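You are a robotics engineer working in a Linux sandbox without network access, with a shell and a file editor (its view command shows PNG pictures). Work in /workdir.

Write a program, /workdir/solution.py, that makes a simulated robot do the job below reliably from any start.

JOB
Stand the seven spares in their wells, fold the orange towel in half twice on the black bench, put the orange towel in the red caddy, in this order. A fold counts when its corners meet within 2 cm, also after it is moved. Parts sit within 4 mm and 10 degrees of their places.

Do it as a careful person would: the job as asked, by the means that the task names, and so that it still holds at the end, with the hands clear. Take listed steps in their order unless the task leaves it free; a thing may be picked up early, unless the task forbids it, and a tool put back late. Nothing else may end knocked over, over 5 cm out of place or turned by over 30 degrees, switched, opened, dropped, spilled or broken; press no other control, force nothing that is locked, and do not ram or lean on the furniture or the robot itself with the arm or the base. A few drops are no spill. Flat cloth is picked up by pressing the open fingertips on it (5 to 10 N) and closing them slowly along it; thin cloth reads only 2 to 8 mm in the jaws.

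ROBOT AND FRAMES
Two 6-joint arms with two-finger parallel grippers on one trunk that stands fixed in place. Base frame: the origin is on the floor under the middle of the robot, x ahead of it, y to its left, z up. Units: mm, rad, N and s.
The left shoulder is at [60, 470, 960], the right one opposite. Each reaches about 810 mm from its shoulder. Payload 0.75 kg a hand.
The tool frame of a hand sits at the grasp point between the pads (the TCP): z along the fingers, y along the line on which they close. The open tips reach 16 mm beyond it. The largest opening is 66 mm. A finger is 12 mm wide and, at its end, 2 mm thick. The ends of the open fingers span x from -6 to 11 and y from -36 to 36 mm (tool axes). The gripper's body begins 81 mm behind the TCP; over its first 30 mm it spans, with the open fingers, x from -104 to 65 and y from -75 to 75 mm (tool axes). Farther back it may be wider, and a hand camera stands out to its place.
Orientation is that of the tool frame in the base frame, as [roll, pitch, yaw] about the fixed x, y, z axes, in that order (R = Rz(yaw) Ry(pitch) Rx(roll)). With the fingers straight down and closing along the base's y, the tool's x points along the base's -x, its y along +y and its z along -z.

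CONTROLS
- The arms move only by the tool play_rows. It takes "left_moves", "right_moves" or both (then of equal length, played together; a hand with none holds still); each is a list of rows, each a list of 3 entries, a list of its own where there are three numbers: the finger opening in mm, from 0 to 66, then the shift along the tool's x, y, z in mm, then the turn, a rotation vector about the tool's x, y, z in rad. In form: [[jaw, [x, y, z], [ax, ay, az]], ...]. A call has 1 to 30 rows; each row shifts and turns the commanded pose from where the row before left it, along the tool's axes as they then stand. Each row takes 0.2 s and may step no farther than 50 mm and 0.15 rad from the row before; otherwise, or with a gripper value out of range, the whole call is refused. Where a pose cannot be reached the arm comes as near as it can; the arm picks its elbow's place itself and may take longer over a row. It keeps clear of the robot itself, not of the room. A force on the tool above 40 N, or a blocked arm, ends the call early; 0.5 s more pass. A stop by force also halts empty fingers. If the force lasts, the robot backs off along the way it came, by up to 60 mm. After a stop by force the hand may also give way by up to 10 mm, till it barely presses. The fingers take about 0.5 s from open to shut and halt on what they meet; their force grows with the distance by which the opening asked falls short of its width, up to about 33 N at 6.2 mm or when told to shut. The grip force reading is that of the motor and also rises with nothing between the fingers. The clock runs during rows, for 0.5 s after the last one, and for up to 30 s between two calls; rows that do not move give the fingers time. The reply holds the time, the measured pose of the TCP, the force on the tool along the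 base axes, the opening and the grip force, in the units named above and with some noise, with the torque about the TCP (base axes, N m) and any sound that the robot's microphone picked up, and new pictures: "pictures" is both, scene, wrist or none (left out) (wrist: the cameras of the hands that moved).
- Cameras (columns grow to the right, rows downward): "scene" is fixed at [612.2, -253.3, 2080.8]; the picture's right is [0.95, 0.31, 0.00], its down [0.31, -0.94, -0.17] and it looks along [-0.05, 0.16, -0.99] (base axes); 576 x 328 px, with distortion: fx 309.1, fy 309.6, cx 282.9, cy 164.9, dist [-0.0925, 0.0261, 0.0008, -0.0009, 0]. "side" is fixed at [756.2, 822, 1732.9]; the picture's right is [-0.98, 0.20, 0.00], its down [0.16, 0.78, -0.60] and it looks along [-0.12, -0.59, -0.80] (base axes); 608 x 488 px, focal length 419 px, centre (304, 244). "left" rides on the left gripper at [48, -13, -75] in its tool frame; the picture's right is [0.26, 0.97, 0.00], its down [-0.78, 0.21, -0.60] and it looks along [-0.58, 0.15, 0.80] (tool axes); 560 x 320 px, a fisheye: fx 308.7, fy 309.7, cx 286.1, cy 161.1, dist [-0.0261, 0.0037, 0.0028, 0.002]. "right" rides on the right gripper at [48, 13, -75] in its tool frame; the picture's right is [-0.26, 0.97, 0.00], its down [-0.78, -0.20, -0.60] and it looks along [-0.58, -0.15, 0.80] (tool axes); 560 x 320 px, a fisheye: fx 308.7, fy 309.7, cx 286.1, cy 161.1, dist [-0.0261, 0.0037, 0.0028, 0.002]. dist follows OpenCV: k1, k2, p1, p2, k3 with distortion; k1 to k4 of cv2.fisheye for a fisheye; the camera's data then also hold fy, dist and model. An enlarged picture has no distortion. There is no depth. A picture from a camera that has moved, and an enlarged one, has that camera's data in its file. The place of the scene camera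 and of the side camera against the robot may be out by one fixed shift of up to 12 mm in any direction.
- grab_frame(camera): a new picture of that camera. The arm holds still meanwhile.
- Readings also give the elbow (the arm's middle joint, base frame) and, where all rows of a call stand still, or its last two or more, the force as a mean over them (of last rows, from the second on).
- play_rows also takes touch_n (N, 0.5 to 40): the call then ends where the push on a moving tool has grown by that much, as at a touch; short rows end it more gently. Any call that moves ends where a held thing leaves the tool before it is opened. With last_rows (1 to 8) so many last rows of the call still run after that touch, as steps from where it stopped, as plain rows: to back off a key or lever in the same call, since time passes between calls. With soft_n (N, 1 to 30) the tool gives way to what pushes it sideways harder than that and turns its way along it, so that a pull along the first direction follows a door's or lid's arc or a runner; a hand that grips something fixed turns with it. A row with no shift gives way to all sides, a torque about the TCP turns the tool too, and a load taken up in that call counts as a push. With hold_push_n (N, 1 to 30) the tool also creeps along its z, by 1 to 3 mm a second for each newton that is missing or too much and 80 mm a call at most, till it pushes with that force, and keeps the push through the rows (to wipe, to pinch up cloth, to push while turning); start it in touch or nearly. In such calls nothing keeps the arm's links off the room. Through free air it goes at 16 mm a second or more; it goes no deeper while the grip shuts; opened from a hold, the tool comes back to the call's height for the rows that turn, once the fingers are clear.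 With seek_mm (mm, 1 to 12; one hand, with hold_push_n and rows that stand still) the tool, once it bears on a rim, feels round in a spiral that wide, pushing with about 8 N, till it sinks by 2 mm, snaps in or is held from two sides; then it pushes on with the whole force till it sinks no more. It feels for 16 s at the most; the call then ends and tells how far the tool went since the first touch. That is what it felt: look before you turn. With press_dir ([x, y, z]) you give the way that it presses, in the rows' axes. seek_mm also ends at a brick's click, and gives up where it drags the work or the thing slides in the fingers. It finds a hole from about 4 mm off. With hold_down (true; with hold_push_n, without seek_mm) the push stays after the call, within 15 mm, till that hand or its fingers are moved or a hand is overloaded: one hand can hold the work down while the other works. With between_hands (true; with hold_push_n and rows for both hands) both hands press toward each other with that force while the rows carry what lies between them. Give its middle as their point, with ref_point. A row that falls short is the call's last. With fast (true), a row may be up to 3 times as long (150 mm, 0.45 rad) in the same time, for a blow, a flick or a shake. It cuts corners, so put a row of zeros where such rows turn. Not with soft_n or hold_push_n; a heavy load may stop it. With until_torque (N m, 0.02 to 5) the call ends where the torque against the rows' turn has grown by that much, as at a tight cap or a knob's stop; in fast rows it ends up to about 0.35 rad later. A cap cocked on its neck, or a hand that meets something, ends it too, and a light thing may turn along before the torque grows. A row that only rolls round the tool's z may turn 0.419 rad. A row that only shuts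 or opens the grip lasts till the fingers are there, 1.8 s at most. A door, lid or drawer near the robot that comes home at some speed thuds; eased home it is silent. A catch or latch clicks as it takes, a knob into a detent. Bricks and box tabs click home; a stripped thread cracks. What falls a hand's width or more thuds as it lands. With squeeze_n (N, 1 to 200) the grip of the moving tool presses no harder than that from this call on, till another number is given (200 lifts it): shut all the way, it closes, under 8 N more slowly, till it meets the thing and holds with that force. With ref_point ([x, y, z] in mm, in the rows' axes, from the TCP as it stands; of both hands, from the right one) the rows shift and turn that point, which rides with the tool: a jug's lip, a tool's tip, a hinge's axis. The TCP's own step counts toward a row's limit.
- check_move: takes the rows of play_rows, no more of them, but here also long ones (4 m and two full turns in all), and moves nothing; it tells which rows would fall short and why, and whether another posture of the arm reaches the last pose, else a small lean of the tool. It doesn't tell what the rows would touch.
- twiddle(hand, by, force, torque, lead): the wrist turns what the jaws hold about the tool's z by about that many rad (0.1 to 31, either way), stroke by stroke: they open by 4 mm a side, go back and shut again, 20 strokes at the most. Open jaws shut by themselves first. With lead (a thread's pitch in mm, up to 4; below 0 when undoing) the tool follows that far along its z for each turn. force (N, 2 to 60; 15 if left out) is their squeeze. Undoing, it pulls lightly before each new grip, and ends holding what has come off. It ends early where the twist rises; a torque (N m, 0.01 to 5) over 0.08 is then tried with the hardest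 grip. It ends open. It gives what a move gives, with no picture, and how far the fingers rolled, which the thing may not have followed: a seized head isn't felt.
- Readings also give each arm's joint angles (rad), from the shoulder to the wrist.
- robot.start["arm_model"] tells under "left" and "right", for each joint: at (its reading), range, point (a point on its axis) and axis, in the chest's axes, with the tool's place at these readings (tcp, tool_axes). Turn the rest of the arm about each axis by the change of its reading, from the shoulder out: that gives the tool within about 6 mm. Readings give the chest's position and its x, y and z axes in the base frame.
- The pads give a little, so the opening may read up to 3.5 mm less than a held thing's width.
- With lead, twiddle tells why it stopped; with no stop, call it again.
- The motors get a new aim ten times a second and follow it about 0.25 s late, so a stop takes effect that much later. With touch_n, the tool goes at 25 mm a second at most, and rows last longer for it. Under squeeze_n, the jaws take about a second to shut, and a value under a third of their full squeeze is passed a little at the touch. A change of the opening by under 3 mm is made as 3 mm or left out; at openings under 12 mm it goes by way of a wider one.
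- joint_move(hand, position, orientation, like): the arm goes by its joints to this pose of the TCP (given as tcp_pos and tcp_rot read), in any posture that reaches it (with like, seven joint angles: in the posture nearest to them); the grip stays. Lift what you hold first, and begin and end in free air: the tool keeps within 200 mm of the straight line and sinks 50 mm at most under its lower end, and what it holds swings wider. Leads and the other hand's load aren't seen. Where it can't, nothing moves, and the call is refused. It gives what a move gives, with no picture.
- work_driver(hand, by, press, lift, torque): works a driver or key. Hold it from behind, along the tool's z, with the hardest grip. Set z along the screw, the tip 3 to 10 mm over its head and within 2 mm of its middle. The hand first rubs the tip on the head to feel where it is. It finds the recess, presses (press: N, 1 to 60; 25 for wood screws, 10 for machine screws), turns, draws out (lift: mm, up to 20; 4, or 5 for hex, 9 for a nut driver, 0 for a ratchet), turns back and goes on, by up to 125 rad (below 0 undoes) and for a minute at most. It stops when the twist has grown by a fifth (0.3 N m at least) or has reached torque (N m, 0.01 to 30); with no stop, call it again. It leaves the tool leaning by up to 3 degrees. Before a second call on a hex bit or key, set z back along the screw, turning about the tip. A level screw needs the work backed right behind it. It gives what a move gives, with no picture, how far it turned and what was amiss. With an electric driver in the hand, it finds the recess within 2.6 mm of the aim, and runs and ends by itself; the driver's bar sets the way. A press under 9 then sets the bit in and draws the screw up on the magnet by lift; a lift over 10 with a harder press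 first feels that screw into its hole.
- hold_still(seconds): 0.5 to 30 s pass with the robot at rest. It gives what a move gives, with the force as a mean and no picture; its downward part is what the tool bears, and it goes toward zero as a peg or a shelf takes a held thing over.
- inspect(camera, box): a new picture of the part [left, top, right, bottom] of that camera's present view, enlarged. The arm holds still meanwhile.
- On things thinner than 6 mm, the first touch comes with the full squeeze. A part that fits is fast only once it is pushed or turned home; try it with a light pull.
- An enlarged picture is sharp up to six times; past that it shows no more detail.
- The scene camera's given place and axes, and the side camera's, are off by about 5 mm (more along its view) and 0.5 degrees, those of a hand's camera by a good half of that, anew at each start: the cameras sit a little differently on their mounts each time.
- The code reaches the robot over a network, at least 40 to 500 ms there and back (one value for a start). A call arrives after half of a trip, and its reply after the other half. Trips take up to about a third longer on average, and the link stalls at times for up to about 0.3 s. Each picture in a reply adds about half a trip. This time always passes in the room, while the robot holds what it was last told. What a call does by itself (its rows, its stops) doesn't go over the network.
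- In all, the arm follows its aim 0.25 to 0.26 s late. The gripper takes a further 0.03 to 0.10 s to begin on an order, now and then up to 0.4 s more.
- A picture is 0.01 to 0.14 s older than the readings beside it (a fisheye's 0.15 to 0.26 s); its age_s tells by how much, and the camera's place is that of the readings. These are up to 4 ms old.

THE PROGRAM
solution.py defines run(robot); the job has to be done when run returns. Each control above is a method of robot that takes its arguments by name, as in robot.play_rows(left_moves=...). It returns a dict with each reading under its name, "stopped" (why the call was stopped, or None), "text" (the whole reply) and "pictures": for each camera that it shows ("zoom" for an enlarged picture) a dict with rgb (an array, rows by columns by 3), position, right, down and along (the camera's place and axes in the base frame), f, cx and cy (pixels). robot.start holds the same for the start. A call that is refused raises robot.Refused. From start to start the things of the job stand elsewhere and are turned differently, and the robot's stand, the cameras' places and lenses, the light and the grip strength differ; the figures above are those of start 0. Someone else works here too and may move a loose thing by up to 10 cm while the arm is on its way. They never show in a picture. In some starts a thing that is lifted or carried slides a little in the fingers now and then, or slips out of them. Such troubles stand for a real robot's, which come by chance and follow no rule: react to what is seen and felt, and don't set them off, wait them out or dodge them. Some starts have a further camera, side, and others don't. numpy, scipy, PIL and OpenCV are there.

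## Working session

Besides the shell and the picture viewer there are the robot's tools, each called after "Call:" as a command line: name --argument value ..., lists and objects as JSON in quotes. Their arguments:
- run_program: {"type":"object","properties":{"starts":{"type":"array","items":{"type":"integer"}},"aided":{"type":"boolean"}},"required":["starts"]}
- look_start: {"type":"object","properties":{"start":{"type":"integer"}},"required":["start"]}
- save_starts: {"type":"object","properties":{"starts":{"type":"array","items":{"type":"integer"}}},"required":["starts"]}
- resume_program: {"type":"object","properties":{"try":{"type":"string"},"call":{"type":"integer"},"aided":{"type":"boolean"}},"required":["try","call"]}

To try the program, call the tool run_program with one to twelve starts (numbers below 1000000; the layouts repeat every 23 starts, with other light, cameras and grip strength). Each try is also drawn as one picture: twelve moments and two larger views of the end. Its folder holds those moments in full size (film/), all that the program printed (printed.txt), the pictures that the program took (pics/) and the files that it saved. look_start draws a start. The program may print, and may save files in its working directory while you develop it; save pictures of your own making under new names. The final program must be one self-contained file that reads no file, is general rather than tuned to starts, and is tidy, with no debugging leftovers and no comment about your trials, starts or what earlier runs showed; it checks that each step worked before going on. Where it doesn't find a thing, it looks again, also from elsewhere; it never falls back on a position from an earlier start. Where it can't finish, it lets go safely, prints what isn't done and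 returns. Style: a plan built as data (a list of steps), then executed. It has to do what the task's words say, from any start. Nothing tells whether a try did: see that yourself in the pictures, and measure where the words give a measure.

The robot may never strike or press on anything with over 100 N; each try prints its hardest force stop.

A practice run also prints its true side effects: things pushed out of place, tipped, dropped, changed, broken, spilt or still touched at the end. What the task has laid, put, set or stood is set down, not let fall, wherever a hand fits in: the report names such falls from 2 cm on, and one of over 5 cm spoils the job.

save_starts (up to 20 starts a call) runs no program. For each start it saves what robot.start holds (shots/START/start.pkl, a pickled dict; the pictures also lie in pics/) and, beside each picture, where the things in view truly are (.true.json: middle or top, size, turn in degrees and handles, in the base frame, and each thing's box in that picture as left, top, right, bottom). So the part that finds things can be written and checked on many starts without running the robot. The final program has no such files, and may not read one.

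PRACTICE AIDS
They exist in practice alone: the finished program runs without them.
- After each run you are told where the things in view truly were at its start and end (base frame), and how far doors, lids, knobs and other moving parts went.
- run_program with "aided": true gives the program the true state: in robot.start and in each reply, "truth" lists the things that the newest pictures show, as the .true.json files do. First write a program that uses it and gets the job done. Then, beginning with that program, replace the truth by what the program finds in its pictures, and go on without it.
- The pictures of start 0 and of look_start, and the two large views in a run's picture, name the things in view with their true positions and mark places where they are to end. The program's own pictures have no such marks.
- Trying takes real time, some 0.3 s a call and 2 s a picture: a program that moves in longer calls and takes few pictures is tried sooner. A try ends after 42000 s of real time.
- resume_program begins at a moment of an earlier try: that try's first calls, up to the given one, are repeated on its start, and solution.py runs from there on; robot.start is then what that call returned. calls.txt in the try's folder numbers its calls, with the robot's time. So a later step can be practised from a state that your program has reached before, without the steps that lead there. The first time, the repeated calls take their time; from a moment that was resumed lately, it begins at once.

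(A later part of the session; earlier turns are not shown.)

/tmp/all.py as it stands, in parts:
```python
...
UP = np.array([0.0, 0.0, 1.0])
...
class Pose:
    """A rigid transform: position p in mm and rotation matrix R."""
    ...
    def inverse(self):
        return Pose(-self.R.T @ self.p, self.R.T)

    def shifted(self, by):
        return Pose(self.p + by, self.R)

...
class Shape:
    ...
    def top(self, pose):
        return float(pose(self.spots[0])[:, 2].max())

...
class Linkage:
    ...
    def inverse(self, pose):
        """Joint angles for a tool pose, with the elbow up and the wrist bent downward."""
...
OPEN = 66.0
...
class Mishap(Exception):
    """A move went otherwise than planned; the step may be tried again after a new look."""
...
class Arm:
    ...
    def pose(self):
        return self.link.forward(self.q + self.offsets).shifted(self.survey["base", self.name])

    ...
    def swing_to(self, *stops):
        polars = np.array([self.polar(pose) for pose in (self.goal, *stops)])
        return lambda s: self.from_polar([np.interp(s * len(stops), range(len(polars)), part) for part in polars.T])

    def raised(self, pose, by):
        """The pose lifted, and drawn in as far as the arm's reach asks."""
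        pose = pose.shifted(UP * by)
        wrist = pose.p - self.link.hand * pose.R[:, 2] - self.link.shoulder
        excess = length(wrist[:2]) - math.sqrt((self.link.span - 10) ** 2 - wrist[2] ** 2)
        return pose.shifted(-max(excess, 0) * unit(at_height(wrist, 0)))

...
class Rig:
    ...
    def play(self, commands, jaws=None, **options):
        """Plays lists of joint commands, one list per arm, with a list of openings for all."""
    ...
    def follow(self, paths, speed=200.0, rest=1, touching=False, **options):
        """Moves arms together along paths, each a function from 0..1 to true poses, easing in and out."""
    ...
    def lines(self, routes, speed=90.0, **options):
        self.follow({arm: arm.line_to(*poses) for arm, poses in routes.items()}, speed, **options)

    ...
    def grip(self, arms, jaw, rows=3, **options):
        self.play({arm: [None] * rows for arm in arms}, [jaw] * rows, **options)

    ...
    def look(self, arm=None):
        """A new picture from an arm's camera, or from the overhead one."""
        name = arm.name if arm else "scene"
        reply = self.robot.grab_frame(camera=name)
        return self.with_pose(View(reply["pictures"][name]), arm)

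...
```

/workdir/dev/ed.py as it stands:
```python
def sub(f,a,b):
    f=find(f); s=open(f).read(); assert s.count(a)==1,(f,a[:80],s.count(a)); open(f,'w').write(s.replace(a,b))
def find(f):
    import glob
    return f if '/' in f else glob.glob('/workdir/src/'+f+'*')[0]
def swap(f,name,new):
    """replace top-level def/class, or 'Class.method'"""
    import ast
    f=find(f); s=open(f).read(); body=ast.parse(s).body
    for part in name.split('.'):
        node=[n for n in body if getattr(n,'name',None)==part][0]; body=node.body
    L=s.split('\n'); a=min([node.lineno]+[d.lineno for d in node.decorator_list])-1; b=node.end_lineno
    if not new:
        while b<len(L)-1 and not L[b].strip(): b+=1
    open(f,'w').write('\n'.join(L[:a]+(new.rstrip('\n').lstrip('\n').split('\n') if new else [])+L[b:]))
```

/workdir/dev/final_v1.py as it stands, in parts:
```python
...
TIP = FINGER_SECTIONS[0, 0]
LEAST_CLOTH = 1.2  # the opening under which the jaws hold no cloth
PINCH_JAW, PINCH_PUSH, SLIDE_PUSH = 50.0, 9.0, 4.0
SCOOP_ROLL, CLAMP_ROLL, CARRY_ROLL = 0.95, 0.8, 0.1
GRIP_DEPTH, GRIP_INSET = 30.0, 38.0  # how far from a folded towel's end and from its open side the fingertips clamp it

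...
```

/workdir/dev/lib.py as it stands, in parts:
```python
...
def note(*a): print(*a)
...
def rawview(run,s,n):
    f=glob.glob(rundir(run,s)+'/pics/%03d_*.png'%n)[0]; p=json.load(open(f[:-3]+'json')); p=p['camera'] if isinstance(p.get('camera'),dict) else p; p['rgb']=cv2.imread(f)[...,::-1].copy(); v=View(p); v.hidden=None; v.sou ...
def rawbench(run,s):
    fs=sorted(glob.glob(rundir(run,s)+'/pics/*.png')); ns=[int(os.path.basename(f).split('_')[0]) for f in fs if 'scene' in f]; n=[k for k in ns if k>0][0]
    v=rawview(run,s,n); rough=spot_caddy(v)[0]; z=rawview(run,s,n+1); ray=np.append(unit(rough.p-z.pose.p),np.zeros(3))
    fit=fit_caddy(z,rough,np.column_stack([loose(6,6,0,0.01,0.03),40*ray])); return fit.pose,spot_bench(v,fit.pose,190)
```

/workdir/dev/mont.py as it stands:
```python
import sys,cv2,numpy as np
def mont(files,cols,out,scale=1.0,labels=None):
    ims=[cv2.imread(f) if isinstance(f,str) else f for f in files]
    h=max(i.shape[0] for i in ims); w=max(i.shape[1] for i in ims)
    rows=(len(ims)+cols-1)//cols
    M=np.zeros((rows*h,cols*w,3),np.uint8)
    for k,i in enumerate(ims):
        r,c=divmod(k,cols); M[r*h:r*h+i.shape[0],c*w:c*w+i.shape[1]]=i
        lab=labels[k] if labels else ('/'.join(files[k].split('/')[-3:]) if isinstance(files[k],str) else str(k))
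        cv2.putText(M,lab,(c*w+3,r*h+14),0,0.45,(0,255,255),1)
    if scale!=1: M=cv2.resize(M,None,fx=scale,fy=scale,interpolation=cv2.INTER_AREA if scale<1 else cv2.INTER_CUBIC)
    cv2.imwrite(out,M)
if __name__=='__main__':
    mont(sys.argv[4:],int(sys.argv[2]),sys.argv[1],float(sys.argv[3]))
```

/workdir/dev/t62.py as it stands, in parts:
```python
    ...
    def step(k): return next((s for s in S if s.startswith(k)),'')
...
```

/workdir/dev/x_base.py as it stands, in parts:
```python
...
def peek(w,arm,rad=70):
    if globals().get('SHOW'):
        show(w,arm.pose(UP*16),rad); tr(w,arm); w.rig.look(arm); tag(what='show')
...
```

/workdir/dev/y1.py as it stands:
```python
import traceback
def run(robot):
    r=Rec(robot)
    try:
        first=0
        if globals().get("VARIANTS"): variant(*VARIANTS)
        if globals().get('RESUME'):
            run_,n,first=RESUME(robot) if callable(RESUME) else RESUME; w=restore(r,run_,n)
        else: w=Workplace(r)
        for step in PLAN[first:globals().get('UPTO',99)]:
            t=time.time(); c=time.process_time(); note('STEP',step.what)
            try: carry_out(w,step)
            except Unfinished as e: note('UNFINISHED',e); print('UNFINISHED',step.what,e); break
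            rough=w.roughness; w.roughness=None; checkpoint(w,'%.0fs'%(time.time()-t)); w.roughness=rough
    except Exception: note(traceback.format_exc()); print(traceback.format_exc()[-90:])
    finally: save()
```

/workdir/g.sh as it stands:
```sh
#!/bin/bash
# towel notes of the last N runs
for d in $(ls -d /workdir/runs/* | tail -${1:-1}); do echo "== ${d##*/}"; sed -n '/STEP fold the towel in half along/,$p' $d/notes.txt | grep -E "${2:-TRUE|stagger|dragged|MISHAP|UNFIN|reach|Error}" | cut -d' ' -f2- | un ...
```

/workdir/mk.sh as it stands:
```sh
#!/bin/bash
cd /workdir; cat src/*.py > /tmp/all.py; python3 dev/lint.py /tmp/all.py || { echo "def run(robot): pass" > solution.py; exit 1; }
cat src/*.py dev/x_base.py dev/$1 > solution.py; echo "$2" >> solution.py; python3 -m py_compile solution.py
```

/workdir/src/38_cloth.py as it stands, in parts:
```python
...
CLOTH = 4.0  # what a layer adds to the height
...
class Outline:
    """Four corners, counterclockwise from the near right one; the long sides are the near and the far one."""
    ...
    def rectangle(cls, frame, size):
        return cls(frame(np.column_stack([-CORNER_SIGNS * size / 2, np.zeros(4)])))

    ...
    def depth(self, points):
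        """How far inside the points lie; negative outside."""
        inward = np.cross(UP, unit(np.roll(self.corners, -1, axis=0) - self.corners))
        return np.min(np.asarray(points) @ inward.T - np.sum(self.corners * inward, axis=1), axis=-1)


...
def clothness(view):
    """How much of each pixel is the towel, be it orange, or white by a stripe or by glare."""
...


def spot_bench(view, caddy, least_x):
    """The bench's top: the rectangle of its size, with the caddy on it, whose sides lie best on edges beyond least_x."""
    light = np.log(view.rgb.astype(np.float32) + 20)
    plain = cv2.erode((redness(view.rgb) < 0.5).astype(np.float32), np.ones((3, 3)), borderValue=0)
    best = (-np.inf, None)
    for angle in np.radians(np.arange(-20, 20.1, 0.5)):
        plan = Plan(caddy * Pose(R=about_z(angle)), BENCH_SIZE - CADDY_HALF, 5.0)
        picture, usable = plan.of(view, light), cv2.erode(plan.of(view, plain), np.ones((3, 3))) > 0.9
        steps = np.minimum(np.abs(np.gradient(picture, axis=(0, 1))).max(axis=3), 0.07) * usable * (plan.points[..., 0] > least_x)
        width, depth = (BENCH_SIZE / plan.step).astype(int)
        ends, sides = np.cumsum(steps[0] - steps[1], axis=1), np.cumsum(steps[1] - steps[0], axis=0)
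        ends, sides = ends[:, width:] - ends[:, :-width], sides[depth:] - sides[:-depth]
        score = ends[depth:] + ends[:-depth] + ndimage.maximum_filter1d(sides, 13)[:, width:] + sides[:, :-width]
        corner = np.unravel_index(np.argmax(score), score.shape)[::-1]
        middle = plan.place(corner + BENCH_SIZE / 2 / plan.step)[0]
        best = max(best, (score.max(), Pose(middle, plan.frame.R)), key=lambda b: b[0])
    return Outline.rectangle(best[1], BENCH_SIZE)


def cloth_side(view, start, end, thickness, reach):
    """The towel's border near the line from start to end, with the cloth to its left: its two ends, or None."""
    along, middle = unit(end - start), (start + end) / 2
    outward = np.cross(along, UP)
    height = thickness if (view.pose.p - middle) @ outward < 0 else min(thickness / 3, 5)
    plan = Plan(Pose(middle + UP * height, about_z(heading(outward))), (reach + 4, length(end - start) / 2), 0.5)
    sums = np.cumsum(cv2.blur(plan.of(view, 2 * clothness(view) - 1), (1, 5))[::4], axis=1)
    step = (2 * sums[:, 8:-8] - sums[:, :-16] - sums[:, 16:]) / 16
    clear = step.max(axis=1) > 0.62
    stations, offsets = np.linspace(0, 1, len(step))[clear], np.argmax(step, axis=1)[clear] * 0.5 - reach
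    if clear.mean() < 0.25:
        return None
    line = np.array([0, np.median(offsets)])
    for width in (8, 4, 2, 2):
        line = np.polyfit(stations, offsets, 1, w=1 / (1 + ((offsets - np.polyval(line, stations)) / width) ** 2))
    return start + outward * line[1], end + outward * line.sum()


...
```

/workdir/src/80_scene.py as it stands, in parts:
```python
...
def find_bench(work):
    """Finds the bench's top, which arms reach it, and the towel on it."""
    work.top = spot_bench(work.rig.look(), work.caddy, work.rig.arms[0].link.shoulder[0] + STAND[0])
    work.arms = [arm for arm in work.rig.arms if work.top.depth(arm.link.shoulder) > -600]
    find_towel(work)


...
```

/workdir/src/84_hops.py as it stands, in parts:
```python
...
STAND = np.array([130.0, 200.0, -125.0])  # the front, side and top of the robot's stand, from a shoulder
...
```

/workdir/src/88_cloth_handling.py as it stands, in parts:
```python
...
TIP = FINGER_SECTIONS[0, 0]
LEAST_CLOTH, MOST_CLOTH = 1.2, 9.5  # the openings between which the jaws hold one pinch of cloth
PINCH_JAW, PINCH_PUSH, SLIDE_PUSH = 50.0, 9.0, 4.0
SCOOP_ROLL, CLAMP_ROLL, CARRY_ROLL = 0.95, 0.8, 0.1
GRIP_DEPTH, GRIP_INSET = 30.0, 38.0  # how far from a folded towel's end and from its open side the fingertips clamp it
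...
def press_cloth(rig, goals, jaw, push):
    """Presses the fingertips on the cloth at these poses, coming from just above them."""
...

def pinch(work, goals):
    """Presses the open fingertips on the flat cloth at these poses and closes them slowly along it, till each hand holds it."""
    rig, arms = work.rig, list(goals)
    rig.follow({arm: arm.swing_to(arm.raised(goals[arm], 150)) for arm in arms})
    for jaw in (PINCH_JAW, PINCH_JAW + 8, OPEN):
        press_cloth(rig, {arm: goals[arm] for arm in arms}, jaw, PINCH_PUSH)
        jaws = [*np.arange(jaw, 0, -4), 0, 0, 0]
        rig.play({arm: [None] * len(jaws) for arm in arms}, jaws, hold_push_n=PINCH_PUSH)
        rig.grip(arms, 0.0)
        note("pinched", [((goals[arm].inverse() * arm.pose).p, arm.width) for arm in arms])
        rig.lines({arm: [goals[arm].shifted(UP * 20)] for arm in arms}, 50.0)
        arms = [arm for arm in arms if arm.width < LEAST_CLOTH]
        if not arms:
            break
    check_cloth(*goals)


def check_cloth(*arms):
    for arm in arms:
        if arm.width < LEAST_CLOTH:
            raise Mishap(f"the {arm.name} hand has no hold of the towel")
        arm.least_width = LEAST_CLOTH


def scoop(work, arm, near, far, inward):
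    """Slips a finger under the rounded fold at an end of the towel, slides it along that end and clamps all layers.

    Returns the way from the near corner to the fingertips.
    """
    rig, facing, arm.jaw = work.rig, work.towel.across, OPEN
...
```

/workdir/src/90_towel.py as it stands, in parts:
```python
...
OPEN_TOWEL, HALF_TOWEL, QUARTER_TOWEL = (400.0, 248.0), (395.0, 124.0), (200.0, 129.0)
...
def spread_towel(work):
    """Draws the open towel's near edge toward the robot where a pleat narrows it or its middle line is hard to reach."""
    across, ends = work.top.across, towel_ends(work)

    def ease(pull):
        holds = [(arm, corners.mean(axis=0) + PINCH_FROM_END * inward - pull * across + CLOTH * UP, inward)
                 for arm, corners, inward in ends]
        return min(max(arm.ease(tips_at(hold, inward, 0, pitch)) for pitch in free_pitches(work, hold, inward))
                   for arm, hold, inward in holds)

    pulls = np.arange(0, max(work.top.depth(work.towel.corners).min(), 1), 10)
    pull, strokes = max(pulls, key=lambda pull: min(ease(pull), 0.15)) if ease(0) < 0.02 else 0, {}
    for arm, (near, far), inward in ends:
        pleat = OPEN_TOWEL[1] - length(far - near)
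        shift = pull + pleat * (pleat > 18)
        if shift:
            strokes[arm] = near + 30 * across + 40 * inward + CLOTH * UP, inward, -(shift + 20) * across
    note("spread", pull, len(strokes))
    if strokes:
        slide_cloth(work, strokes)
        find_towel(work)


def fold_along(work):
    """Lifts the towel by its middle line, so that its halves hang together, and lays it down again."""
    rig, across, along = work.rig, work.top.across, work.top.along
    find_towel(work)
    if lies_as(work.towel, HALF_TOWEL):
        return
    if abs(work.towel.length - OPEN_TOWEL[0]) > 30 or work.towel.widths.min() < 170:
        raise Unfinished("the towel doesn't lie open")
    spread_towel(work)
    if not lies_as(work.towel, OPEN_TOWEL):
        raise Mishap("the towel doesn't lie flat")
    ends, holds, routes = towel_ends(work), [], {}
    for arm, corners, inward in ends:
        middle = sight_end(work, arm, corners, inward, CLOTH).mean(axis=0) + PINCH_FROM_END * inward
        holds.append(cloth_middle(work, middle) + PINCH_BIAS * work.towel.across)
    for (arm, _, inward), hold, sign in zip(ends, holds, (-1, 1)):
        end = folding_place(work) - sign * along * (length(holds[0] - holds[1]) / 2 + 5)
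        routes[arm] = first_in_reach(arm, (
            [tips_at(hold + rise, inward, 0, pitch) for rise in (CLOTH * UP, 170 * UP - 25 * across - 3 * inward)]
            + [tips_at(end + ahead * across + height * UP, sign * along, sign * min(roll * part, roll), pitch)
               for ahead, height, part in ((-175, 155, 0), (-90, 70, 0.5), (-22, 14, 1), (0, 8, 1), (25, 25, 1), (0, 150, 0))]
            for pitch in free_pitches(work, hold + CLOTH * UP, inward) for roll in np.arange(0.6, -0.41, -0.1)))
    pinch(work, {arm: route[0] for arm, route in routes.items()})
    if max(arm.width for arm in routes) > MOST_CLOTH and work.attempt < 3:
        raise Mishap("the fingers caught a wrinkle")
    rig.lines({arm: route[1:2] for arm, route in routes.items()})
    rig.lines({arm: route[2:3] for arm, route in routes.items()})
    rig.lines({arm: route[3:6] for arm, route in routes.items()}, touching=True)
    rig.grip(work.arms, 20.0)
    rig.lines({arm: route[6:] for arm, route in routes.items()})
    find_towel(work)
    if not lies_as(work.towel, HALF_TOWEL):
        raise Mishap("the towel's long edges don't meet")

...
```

View /workdir/view/a.png

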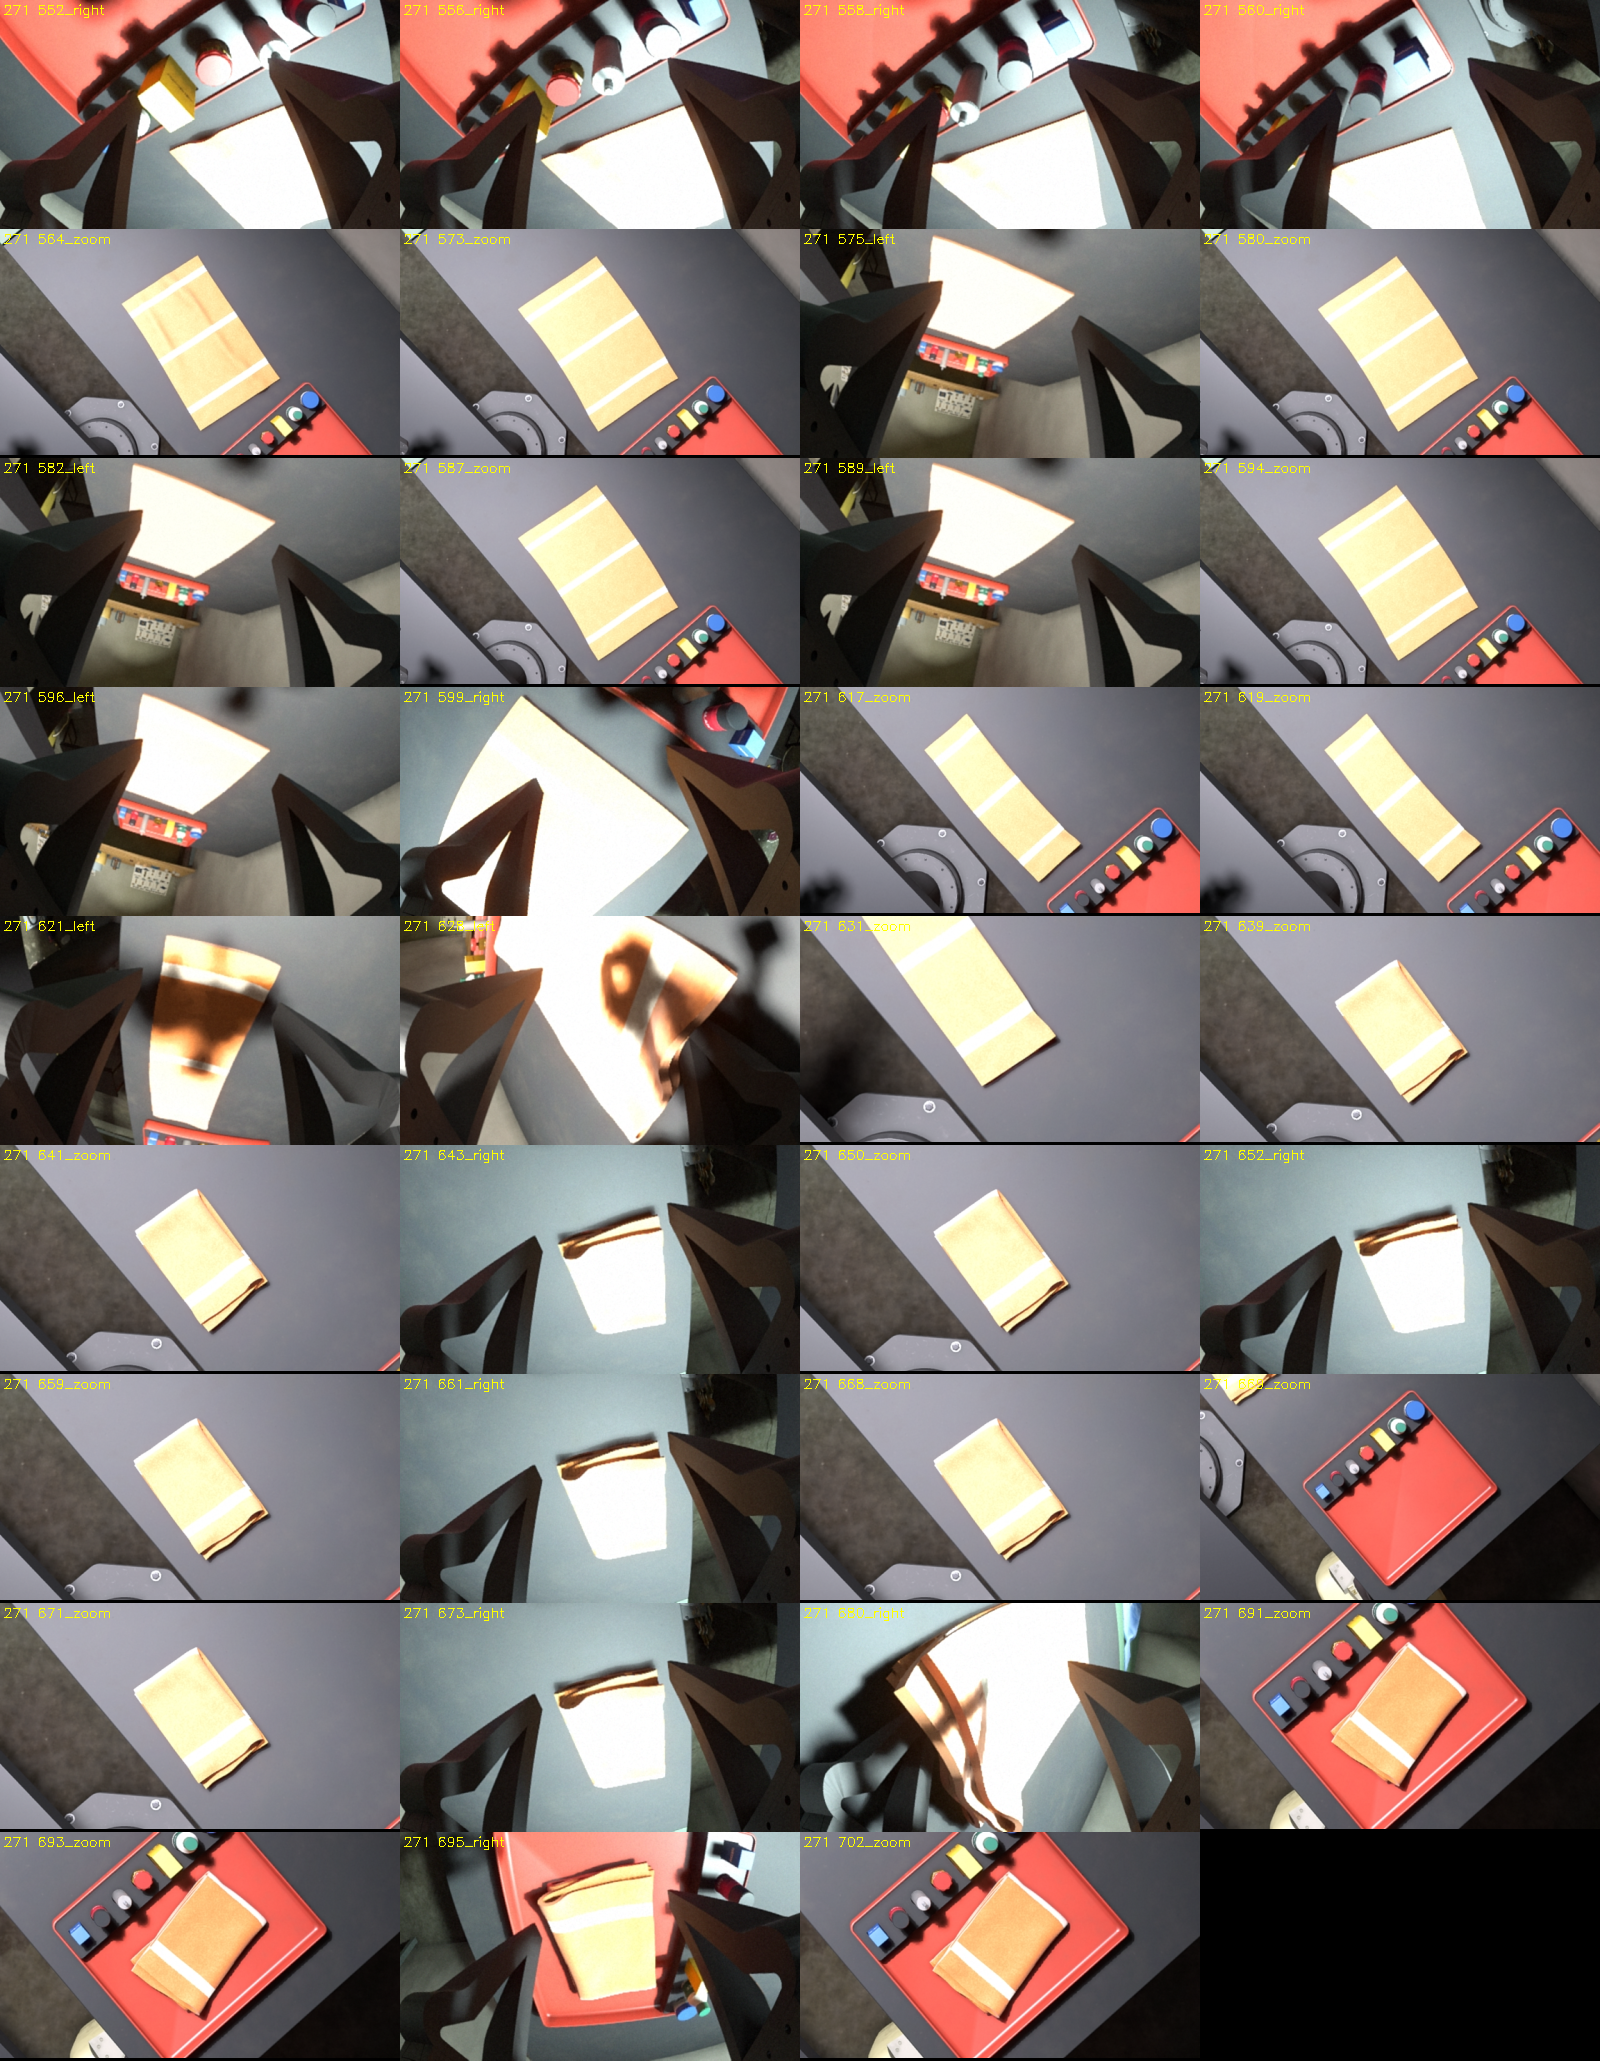

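```bash
cd /workdir/dev; python3 - <<'E'
from lib import *
ims=[]
for n in (575,596):
    v=rawview(88,271,n); ims+=[v.rgb[...,::-1].copy(),cv2.cvtColor((255*clothness(v)).astype(np.uint8),8)]; print(v.pose.p, v.rgb[30:62:2,280].tolist())
mont(ims,2,'/workdir/view/a.png')
E
```

```text
[541.1 495.6 984. ] [[144, 143, 141], [147, 143, 140], [148, 144, 139], [151, 143, 139], [152, 142, 136], [156, 139, 130], [193, 152, 126], [244, 194, 149], [255, 244, 214], [255, 255, 244], [255, 255, 245], [253, 254, 246], [253, 254, 246], [255, 255, 249], [255, 255, 251], [252, 255, 248]]
[ 540.5  493.8 1043.6] [[155, 150, 147], [155, 149, 146], [157, 149, 145], [159, 149, 141], [165, 146, 137], [210, 168, 138], [250, 216, 182], [255, 255, 235], [255, 255, 244], [255, 255, 248], [255, 255, 246], [255, 255, 248], [255, 255, 249], [255, 255, 251], [255, 255, 251], [253, 254, 251]]
```

View /workdir/view/a.png

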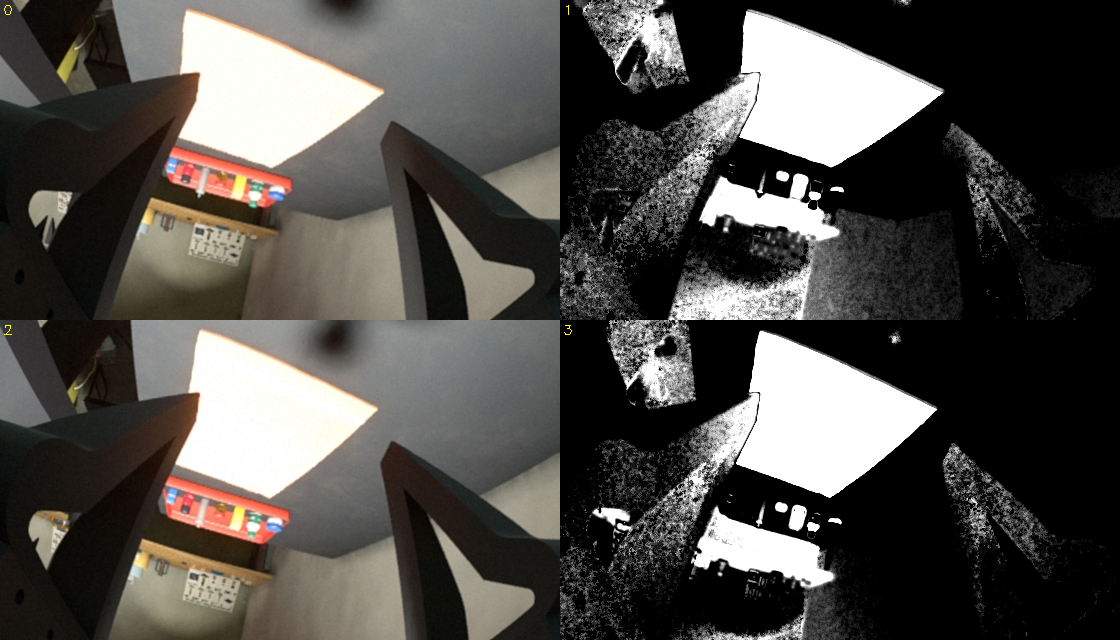

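```bash
cd /workdir/dev; python3 - <<'E'
from ed import *
sub('38',"    clear = step.max(axis=1) > 0.62\n","    clear = step.max(axis=1) >= np.clip(np.percentile(step.max(axis=1), 65), 0.45, 0.62)\n")
sub('38','''def spot_bench(view, caddy, least_x):
    """The bench's top: the rectangle of its size, with the caddy on it, whose sides lie best on edges beyond least_x."""''','''def spot_bench(view, caddy, stand):
    """The bench's top: the rectangle of its size, with the caddy on it, whose sides lie best on edges off the robot's stand."""''')
sub('38',"(plan.points[..., 0] > least_x)","(stand.depth(plan.points) < 0)")
sub('80',"    work.top = spot_bench(work.rig.look(), work.caddy, work.rig.arms[0].link.shoulder[0] + STAND[0])","""    stand = Outline.rectangle(Pose(), 2 * (work.rig.arms[0].link.shoulder + STAND)[:2])
    work.top = spot_bench(work.rig.look(), work.caddy, stand)""")
swap('88','pinch','''
def pinch(work, goals):
    """Presses the open fingertips on the flat cloth at these poses and closes them slowly along it, till each hand holds it.

    A hand that gathers more than one fold opens along the cloth, which smooths it out, and tries again a little aside.
    """
    rig, arms = work.rig, list(goals)
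    rig.follow({arm: arm.swing_to(arm.raised(goals[arm], 150)) for arm in arms})
    for jaw, aside, most in PINCHES:
        press_cloth(rig, {arm: goals[arm].shifted(aside * work.towel.across) for arm in arms}, jaw, PINCH_PUSH)
        rub(rig, arms, [*np.arange(jaw, 0, -4), 0, 0, 0])
        rig.grip(arms, 0.0)
        note("pinched", [((goals[arm].inverse() * arm.pose).p, arm.width) for arm in arms])
        for arm in arms:
            if arm.width > most:
                rub(rig, [arm], [*np.arange(16, OPEN, 4), OPEN, OPEN])
        rig.lines({arm: [goals[arm].shifted(UP * 20)] for arm in arms}, 50.0)
        arms = [arm for arm in arms if not LEAST_CLOTH < arm.width < most]
        if arms:
            peek(work, arms[0], 150)
        if not arms:
            break
    check_cloth(*goals)


def rub(rig, arms, jaws):
    """Takes the fingers through these openings while they press on the cloth."""
    rig.play({arm: [None] * len(jaws) for arm in arms}, jaws, hold_push_n=PINCH_PUSH)
''')
sub('88','''LEAST_CLOTH, MOST_CLOTH = 1.2, 9.5  # the openings between which the jaws hold one pinch of cloth
PINCH_JAW, PINCH_PUSH, SLIDE_PUSH = 50.0, 9.0, 4.0
''','''LEAST_CLOTH = 1.2  # the opening under which the jaws hold no cloth
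PINCHES = [(50, 0, 9.5), (52, 4, 9.5), (56, 8, 9.5), (56, -2, 9.5), (66, 2, 30)]  # opening, shift and thickest hold of each try
PINCH_PUSH, SLIDE_PUSH = 9.0, 4.0
''')
sub('90','''    if max(arm.width for arm in routes) > MOST_CLOTH and work.attempt < 3:
        raise Mishap("the fingers caught a wrinkle")
''','')
sub('90','''        shift = pull + pleat * (pleat > 18)
        if shift:
            strokes[arm] = near + 30 * across + 40 * inward + CLOTH * UP, inward, -(shift + 20) * across''','''        shift = min(pull + pleat * (pleat > 18), work.top.depth(near))
        if shift > 0:
            strokes[arm] = near + 30 * across + 40 * inward + CLOTH * UP, inward, -(shift + 20) * across''')
sub('90','''    if not lies_as(work.towel, OPEN_TOWEL):
''','''    if not lies_as(work.towel, OPEN_TOWEL, 1 + work.attempt / 3):
''')
swap('90','lies_as','''
def lies_as(towel, size, leeway=1.0):
    """Whether the towel's outline is a neat rectangle of about this length and width."""
    return max(abs(towel.length - size[0]) / 22, *np.abs(towel.widths - size[1]) / 20, towel.misfit / 1500) < leeway
''')
E
sed -i 's/spot_bench(v,fit.pose,190)/spot_bench(v,fit.pose,Outline.rectangle(Pose(),np.array([380,1340])))/' lib.py
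cd ..; ./mk.sh y1.py "TRIES=6;SHOW=1;PINCHES=[(50,-7,9.5),(52,3,9.5)]+PINCHES[2:]"
```

```text
(no output)
```

Call:
run_program --starts '[267,271,272,275,277,274]' --aided true

```text
start 267: the program ran to its end; ended at 990 s after 655 calls; force stops 0; side effects: none; picture: runs/090_start267/film.png
truly, at the start (base frame, mm): grease pot middle [398.0, 328.0, 766.0], turned 32.0 degrees; small descaler bottle middle [536.0, 499.0, 784.0], turned 172.0 degrees; yellow thermostat carton middle [472.0, 599.0, 777.0], turned 177.0 degrees; drain valve middle [461.0, 368.0, 770.0], turned 48.0 degrees; anode rod middle [294.0, 340.0, 791.0], turned -89.0 degrees; sealant stick middle [619.0, 226.0, 778.0], turned 8.0 degrees; blue lamp carton middle [447.0, 537.0, 770.0], turned 163.0 degrees; orange towel middle [422.0, 102.0, 747.0], its own corners [[328.0, -115.0, 745.0], [577.0, -74.0, 748.0], [511.0, 318.0, 745.0], [270.0, 279.0, 745.0]], 96% lying open; black bench top [619.0, 60.0, 742.0], turned -83.0 degrees; red caddy top [530.0, -349.0, 746.0], turned -83.0 degrees; red caddy middle [526.0, -313.0, 757.0], turned -83.0 degrees
truly, at the end (base frame, mm): grease pot middle [652.0, -186.0, 770.0], turned -31.0 degrees; small descaler bottle middle [597.0, -191.0, 788.0], turned 87.0 degrees; yellow thermostat carton middle [551.0, -197.0, 781.0], turned 96.0 degrees; drain valve middle [505.0, -202.0, 774.0], turned -50.0 degrees; anode rod middle [460.0, -208.0, 795.0], turned -113.0 degrees; sealant stick middle [417.0, -213.0, 782.0], turned -78.0 degrees; blue lamp carton middle [372.0, -218.0, 774.0], turned 98.0 degrees; orange towel middle [527.0, -343.0, 759.0], its own corners [[422.0, -327.0, 757.0], [419.0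, -304.0, 749.0], [427.0, -301.0, 756.0], [427.0, -315.0, 758.0]], 27% lying open; black bench top [619.0, 60.0, 742.0], turned -83.0 degrees; red caddy top [530.0, -348.0, 746.0], turned -83.0 degrees

start 271: the program ran to its end; ended at 1203 s after 592 calls; force stops 0; side effects: none; picture: runs/090_start271/film.png
truly, at the start (base frame, mm): grease pot middle [375.0, 302.0, 772.0], turned 30.0 degrees; small descaler bottle middle [510.0, 275.0, 790.0], turned -123.0 degrees; yellow thermostat carton middle [714.0, 372.0, 783.0], turned 113.0 degrees; drain valve middle [599.0, 342.0, 776.0], turned 36.0 degrees; anode rod middle [473.0, 405.0, 796.0], turned -57.0 degrees; sealant stick middle [689.0, 470.0, 784.0], turned -57.0 degrees; blue lamp carton middle [659.0, 407.0, 775.0], turned -156.0 degrees; orange towel middle [561.0, 32.0, 752.0], its own corners [[396.0, -138.0, 751.0], [644.0, -187.0, 753.0], [720.0, 203.0, 751.0], [481.0, 252.0, 751.0]], 97% lying open; black bench top [668.0, -28.0, 748.0], turned -94.0 degrees; red caddy top [507.0, -414.0, 752.0], turned -94.0 degrees; red caddy middle [509.0, -378.0, 763.0], turned -94.0 degrees
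truly, at the end (base frame, mm): grease pot middle [656.0, -277.0, 776.0], turned 12.0 degrees; small descaler bottle middle [602.0, -273.0, 794.0], turned 173.0 degrees; yellow thermostat carton middle [556.0, -271.0, 787.0], turned 86.0 degrees; drain valve middle [509.0, -266.0, 780.0], turned -58.0 degrees; anode rod middle [463.0, -263.0, 800.0], turned -119.0 degrees; sealant stick middle [421.0, -260.0, 788.0], turned -136.0 degrees; blue lamp carton middle [377.0, -256.0, 779.0], turned 86.0 degrees; orange towel middle [505.0, -408.0, 763.0], its own corners [[409.0, -362.0, 761.0], [408.0, -346.0, 755.0], [408.0, -351.0, 765.0], [399.0, -375.0, 767.0]], 28% lying open; black bench top [668.0, -28.0, 748.0], turned -94.0 degrees; red caddy top [507.0, -414.0, 752.0], turned -94.0 degrees

start 272: the program ran to its end; ended at 1059 s after 531 calls; force stops 0; side effects: none; picture: runs/090_start272/film.png
truly, at the start (base frame, mm): grease pot middle [622.0, 350.0, 773.0], turned 98.0 degrees; small descaler bottle middle [346.0, 362.0, 791.0], turned 58.0 degrees; yellow thermostat carton middle [492.0, 305.0, 784.0], turned -144.0 degrees; drain valve middle [408.0, 294.0, 777.0], turned -60.0 degrees; anode rod middle [404.0, 416.0, 798.0], turned -100.0 degrees; sealant stick middle [730.0, 275.0, 785.0], turned 158.0 degrees; blue lamp carton middle [509.0, 367.0, 777.0], turned -144.0 degrees; orange towel middle [454.0, 7.0, 754.0], its own corners [[295.0, -169.0, 752.0], [544.0, -209.0, 754.0], [607.0, 184.0, 752.0], [366.0, 223.0, 752.0]], 97% lying open; black bench top [608.0, -71.0, 749.0], turned -95.0 degrees; red caddy top [441.0, -454.0, 753.0], turned -95.0 degrees; red caddy middle [444.0, -418.0, 764.0], turned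 -95.0 degrees
truly, at the end (base frame, mm): grease pot middle [592.0, -319.0, 777.0], turned 20.0 degrees; small descaler bottle middle [538.0, -315.0, 795.0], turned 14.0 degrees; yellow thermostat carton middle [492.0, -311.0, 788.0], turned 85.0 degrees; drain valve middle [445.0, -307.0, 781.0], turned -124.0 degrees; anode rod middle [399.0, -302.0, 802.0], turned 175.0 degrees; sealant stick middle [357.0, -300.0, 789.0], turned 89.0 degrees; blue lamp carton middle [312.0, -296.0, 781.0], turned 176.0 degrees; orange towel middle [401.0, 17.0, 756.0], its own corners [[343.0, -179.0, 760.0], [321.0, -176.0, 752.0], [356.0, 220.0, 753.0], [371.0, 218.0, 758.0]], 55% lying open; black bench top [608.0, -71.0, 749.0], turned -95.0 degrees; red caddy top [441.0, -454.0, 753.0], turned -95.0 degrees
While trying to fold the towel in half along its length: the towel's long edges don't meet
UNFINISHED fold the towel in half along its length the towel doesn't lie open

start 275: the program ran to its end; ended at 907 s after 602 calls; force stops 0; side effects: none; picture: runs/090_start275/film.png
truly, at the start (base frame, mm): grease pot middle [652.0, 312.0, 761.0], turned -127.0 degrees; small descaler bottle middle [695.0, 390.0, 779.0], turned 124.0 degrees; yellow thermostat carton middle [451.0, 407.0, 772.0], turned -94.0 degrees; drain valve middle [582.0, 460.0, 766.0], turned 62.0 degrees; anode rod middle [539.0, 402.0, 786.0], turned -84.0 degrees; sealant stick middle [496.0, 313.0, 773.0], turned 121.0 degrees; blue lamp carton middle [417.0, 506.0, 765.0], turned -98.0 degrees; orange towel middle [464.0, 3.0, 742.0], its own corners [[330.0, -192.0, 740.0], [583.0, -199.0, 743.0], [593.0, 199.0, 740.0], [349.0, 206.0, 740.0]], 97%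 lying open; black bench top [649.0, -23.0, 738.0], turned -89.0 degrees; red caddy top [520.0, -421.0, 741.0], turned -89.0 degrees; red caddy middle [520.0, -385.0, 752.0], turned -89.0 degrees
truly, at the end (base frame, mm): grease pot middle [657.0, -272.0, 765.0], turned 172.0 degrees; small descaler bottle middle [603.0, -272.0, 783.0], turned 64.0 degrees; yellow thermostat carton middle [557.0, -274.0, 776.0], turned -89.0 degrees; drain valve middle [510.0, -275.0, 769.0], turned -13.0 degrees; anode rod middle [464.0, -275.0, 790.0], turned -114.0 degrees; sealant stick middle [422.0, -276.0, 777.0], turned 64.0 degrees; blue lamp carton middle [376.0, -277.0, 769.0], turned -179.0 degrees; orange towel middle [521.0, -421.0, 753.0], its own corners [[417.0, -389.0, 751.0], [413.0, -363.0, 744.0], [420.0, -375.0, 750.0], [415.0, -412.0, 759.0]], 29% lying open; black bench top [649.0, -23.0, 738.0], turned -89.0 degrees; red caddy top [520.0, -421.0, 741.0], turned -89.0 degrees

start 277: the program ran to its end; ended at 946 s after 590 calls; force stops 0; side effects: none; picture: runs/090_start277/film.png
truly, at the start (base frame, mm): grease pot middle [610.0, 338.0, 768.0], turned 177.0 degrees; small descaler bottle middle [305.0, 315.0, 786.0], turned -118.0 degrees; yellow thermostat carton middle [424.0, 337.0, 779.0], turned -13.0 degrees; drain valve middle [415.0, 518.0, 772.0], turned 112.0 degrees; anode rod middle [431.0, 416.0, 793.0], turned -47.0 degrees; sealant stick middle [583.0, 497.0, 780.0], turned -133.0 degrees; blue lamp carton middle [466.0, 515.0, 772.0], turned 95.0 degrees; orange towel middle [422.0, 80.0, 749.0], its own corners [[326.0, -136.0, 747.0], [576.0, -98.0, 749.0], [514.0, 295.0, 747.0], [272.0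, 259.0, 747.0]], 97% lying open; black bench top [631.0, 43.0, 744.0], turned -85.0 degrees; red caddy top [530.0, -363.0, 748.0], turned -85.0 degrees; red caddy middle [527.0, -327.0, 759.0], turned -85.0 degrees
truly, at the end (base frame, mm): grease pot middle [657.0, -204.0, 772.0], turned 106.0 degrees; small descaler bottle middle [604.0, -210.0, 790.0], turned -173.0 degrees; yellow thermostat carton middle [556.0, -212.0, 783.0], turned -85.0 degrees; drain valve middle [510.0, -217.0, 776.0], turned 27.0 degrees; anode rod middle [466.0, -221.0, 797.0], turned -117.0 degrees; sealant stick middle [422.0, -225.0, 784.0], turned 141.0 degrees; blue lamp carton middle [379.0, -228.0, 776.0], turned 5.0 degrees; orange towel middle [530.0, -355.0, 760.0], its own corners [[427.0, -336.0, 757.0], [420.0, -315.0, 751.0], [422.0, -319.0, 762.0], [418.0, -349.0, 763.0]], 29% lying open; black bench top [631.0, 43.0, 744.0], turned -85.0 degrees; red caddy top [531.0, -363.0, 748.0], turned -85.0 degrees

start 274: the program ran to its end; ended at 568 s after 318 calls; force stops 0; side effects: none; picture: runs/090_start274/film.png
truly, at the start (base frame, mm): grease pot middle [592.0, -853.0, 771.0], turned -93.0 degrees; small descaler bottle middle [698.0, -532.0, 789.0], turned -75.0 degrees; yellow thermostat carton middle [566.0, -739.0, 782.0], turned -38.0 degrees; drain valve middle [485.0, -598.0, 775.0], turned -102.0 degrees; anode rod middle [396.0, -545.0, 796.0], turned -165.0 degrees; sealant stick middle [651.0, -728.0, 783.0], turned -132.0 degrees; blue lamp carton middle [400.0, -626.0, 775.0], turned 73.0 degrees; orange towel middle [299.0, -833.0, 752.0], its own corners [[68.0, -889.0, 750.0], [250.0, -1063.0, 752.0], [525.0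, -773.0, 750.0], [349.0, -605.0, 750.0]], 97% lying open; black bench top [370.0, -971.0, 747.0], turned -138.0 degrees; red caddy top [-14.0, -1137.0, 751.0], turned -138.0 degrees; red caddy middle [13.0, -1113.0, 762.0], turned -138.0 degrees
truly, at the end (base frame, mm): grease pot middle [188.0, -1141.0, 775.0], turned -156.0 degrees; small descaler bottle middle [152.0, -1103.0, 793.0], turned -153.0 degrees; yellow thermostat carton middle [120.0, -1068.0, 786.0], turned -138.0 degrees; drain valve middle [88.0, -1033.0, 779.0], turned -168.0 degrees; anode rod middle [58.0, -999.0, 800.0], turned 133.0 degrees; sealant stick middle [29.0, -967.0, 787.0], turned 179.0 degrees; blue lamp carton middle [0.0, -933.0, 779.0], turned 43.0 degrees; orange towel middle [299.0, -833.0, 752.0], its own corners [[68.0, -889.0, 750.0], [250.0, -1063.0, 752.0], [525.0, -773.0, 750.0], [349.0, -605.0, 750.0]], 97% lying open; black bench top [370.0, -971.0, 747.0], turned -138.0 degrees; red caddy top [-14.0, -1137.0, 751.0], turned -138.0 degrees
UNFINISHED fold the towel in half along its length only one hand reaches the towel
```

```bash
cd /workdir; ./g.sh 6 "wrinkle|pressed|pinched|TRUE" | grep -vE "0\.2[0-9] gaps" | cut -c1-130; cd dev; python3 tw6.py 50
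```

```text
== 090_start267
TRUE ((328 -115 0) (577 -74 3) (511 318 0) (270 279 0)) 0.96 gaps (252 244 398 398 470 468)
wrinkle shift -3.65
wrinkle shift 5.55
pressed ([0.1 1.4 3.3] [-1.1  0.5  1.3])
pinched (([-0.3 -4.9  3. ] 6.90) ([-3.2  7.8  1.3] 4.10))
TRUE ((373 -132 7) (349 -127 0) (317 269 2) (327 264 7)) 0.53 gaps (25 11 397 399 405 392)
== 090_start271
TRUE ((396 -138 2) (644 -187 4) (720 203 2) (481 252 2)) 0.97 gaps (253 244 397 399 470 468)
pressed ([-0.6  0.1  1.8] [-0.4 -0.   2.7])
TRUE ((364 -134 2) (616 -183 4) (694 207 2) (440 251 2)) 1.00 gaps (257 258 398 392 475 468)
wrinkle shift 2.44
wrinkle shift 2.71
pressed ([-1.5 -1.5  1.8] [-0.1  0.4  2.8])
pinched (([-2.2 -5.3  1.4] 8.20) ([-1.5  4.4  2.6] 4.50))
TRUE ((387 -178 8) (371 -174 2) (385 224 3) (404 220 8)) 0.53 gaps (16 19 398 398 402 395)
== 090_start272
TRUE ((295 -169 1) (544 -209 3) (607 184 1) (366 223 1)) 0.97 gaps (252 244 398 398 471 467)
wrinkle shift -3.20
wrinkle shift 5.89
pressed ([-0.6  0.5  2.5] [-0.6 -0.5  3. ])
pinched (([-2.  -2.1  2.2] 4.20) ([-5.8  4.5  3. ] 3.90))
TRUE ((343 -179 9) (321 -176 1) (356 220 2) (371 218 7)) 0.55 gaps (22 15 398 398 399 397)
== 090_start274
TRUE ((68 -889 1) (250 -1063 3) (525 -773 1) (349 -605 1)) 0.97 gaps (252 243 400 400 471 469)
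== 090_start275
TRUE ((330 -192 1) (583 -199 4) (593 199 1) (349 206 1)) 0.97 gaps (253 244 398 398 471 468)
wrinkle shift -3.48
wrinkle shift 4.17
pressed ([ 0.2 -0.5  2.9] [-0.7 -0.1  2.2])
pinched (([-1.1 -8.4  2.8] 4.60) ([-2.4  7.5  2.5] 4.60))
TRUE ((386 -190 8) (363 -189 1) (356 208 3) (385 208 8)) 0.55 gaps (23 29 397 398 399 398)
== 090_start277
TRUE ((326 -136 1) (576 -98 3) (514 295 1) (272 259 1)) 0.97 gaps (253 245 398 399 470 469)
wrinkle shift -12.16
wrinkle shift 1.56
pressed ([ 0.8 -0.8  2. ] [-1.3 -1.3  2.5])
pinched (([-1.3 -6.2  2.1] 4.60) ([-3.1  5.5  2.7] 8.40))
TRUE ((386 -144 8) (366 -144 1) (319 250 2) (345 252 7)) 0.55 gaps (20 26 397 398 400 397)
61 mean [  1.8  -1.2  -1.    0.3   3.2   4.2  -3.8  -1.1 244.3 244.5] 
   sd [4.1 0.5 0.4 1.2 3.  1.  7.3 3.4 0.5 1.1]
  coef [ -0.   -2.1  -9.4  -0.9  -0.6 -13. ] 4.818658774449592
61 mean [  1.2   1.9  -3.5   0.4   4.    4.5   0.8  -2.  252.7 256.9] 
   sd [3.1 0.8 1.3 1.2 3.2 0.9 8.6 3.  0.4 0.9]
  coef [-0.2 -0.  -3.4 -1.8 -1.5 -3.9] 5.839834487517885
```

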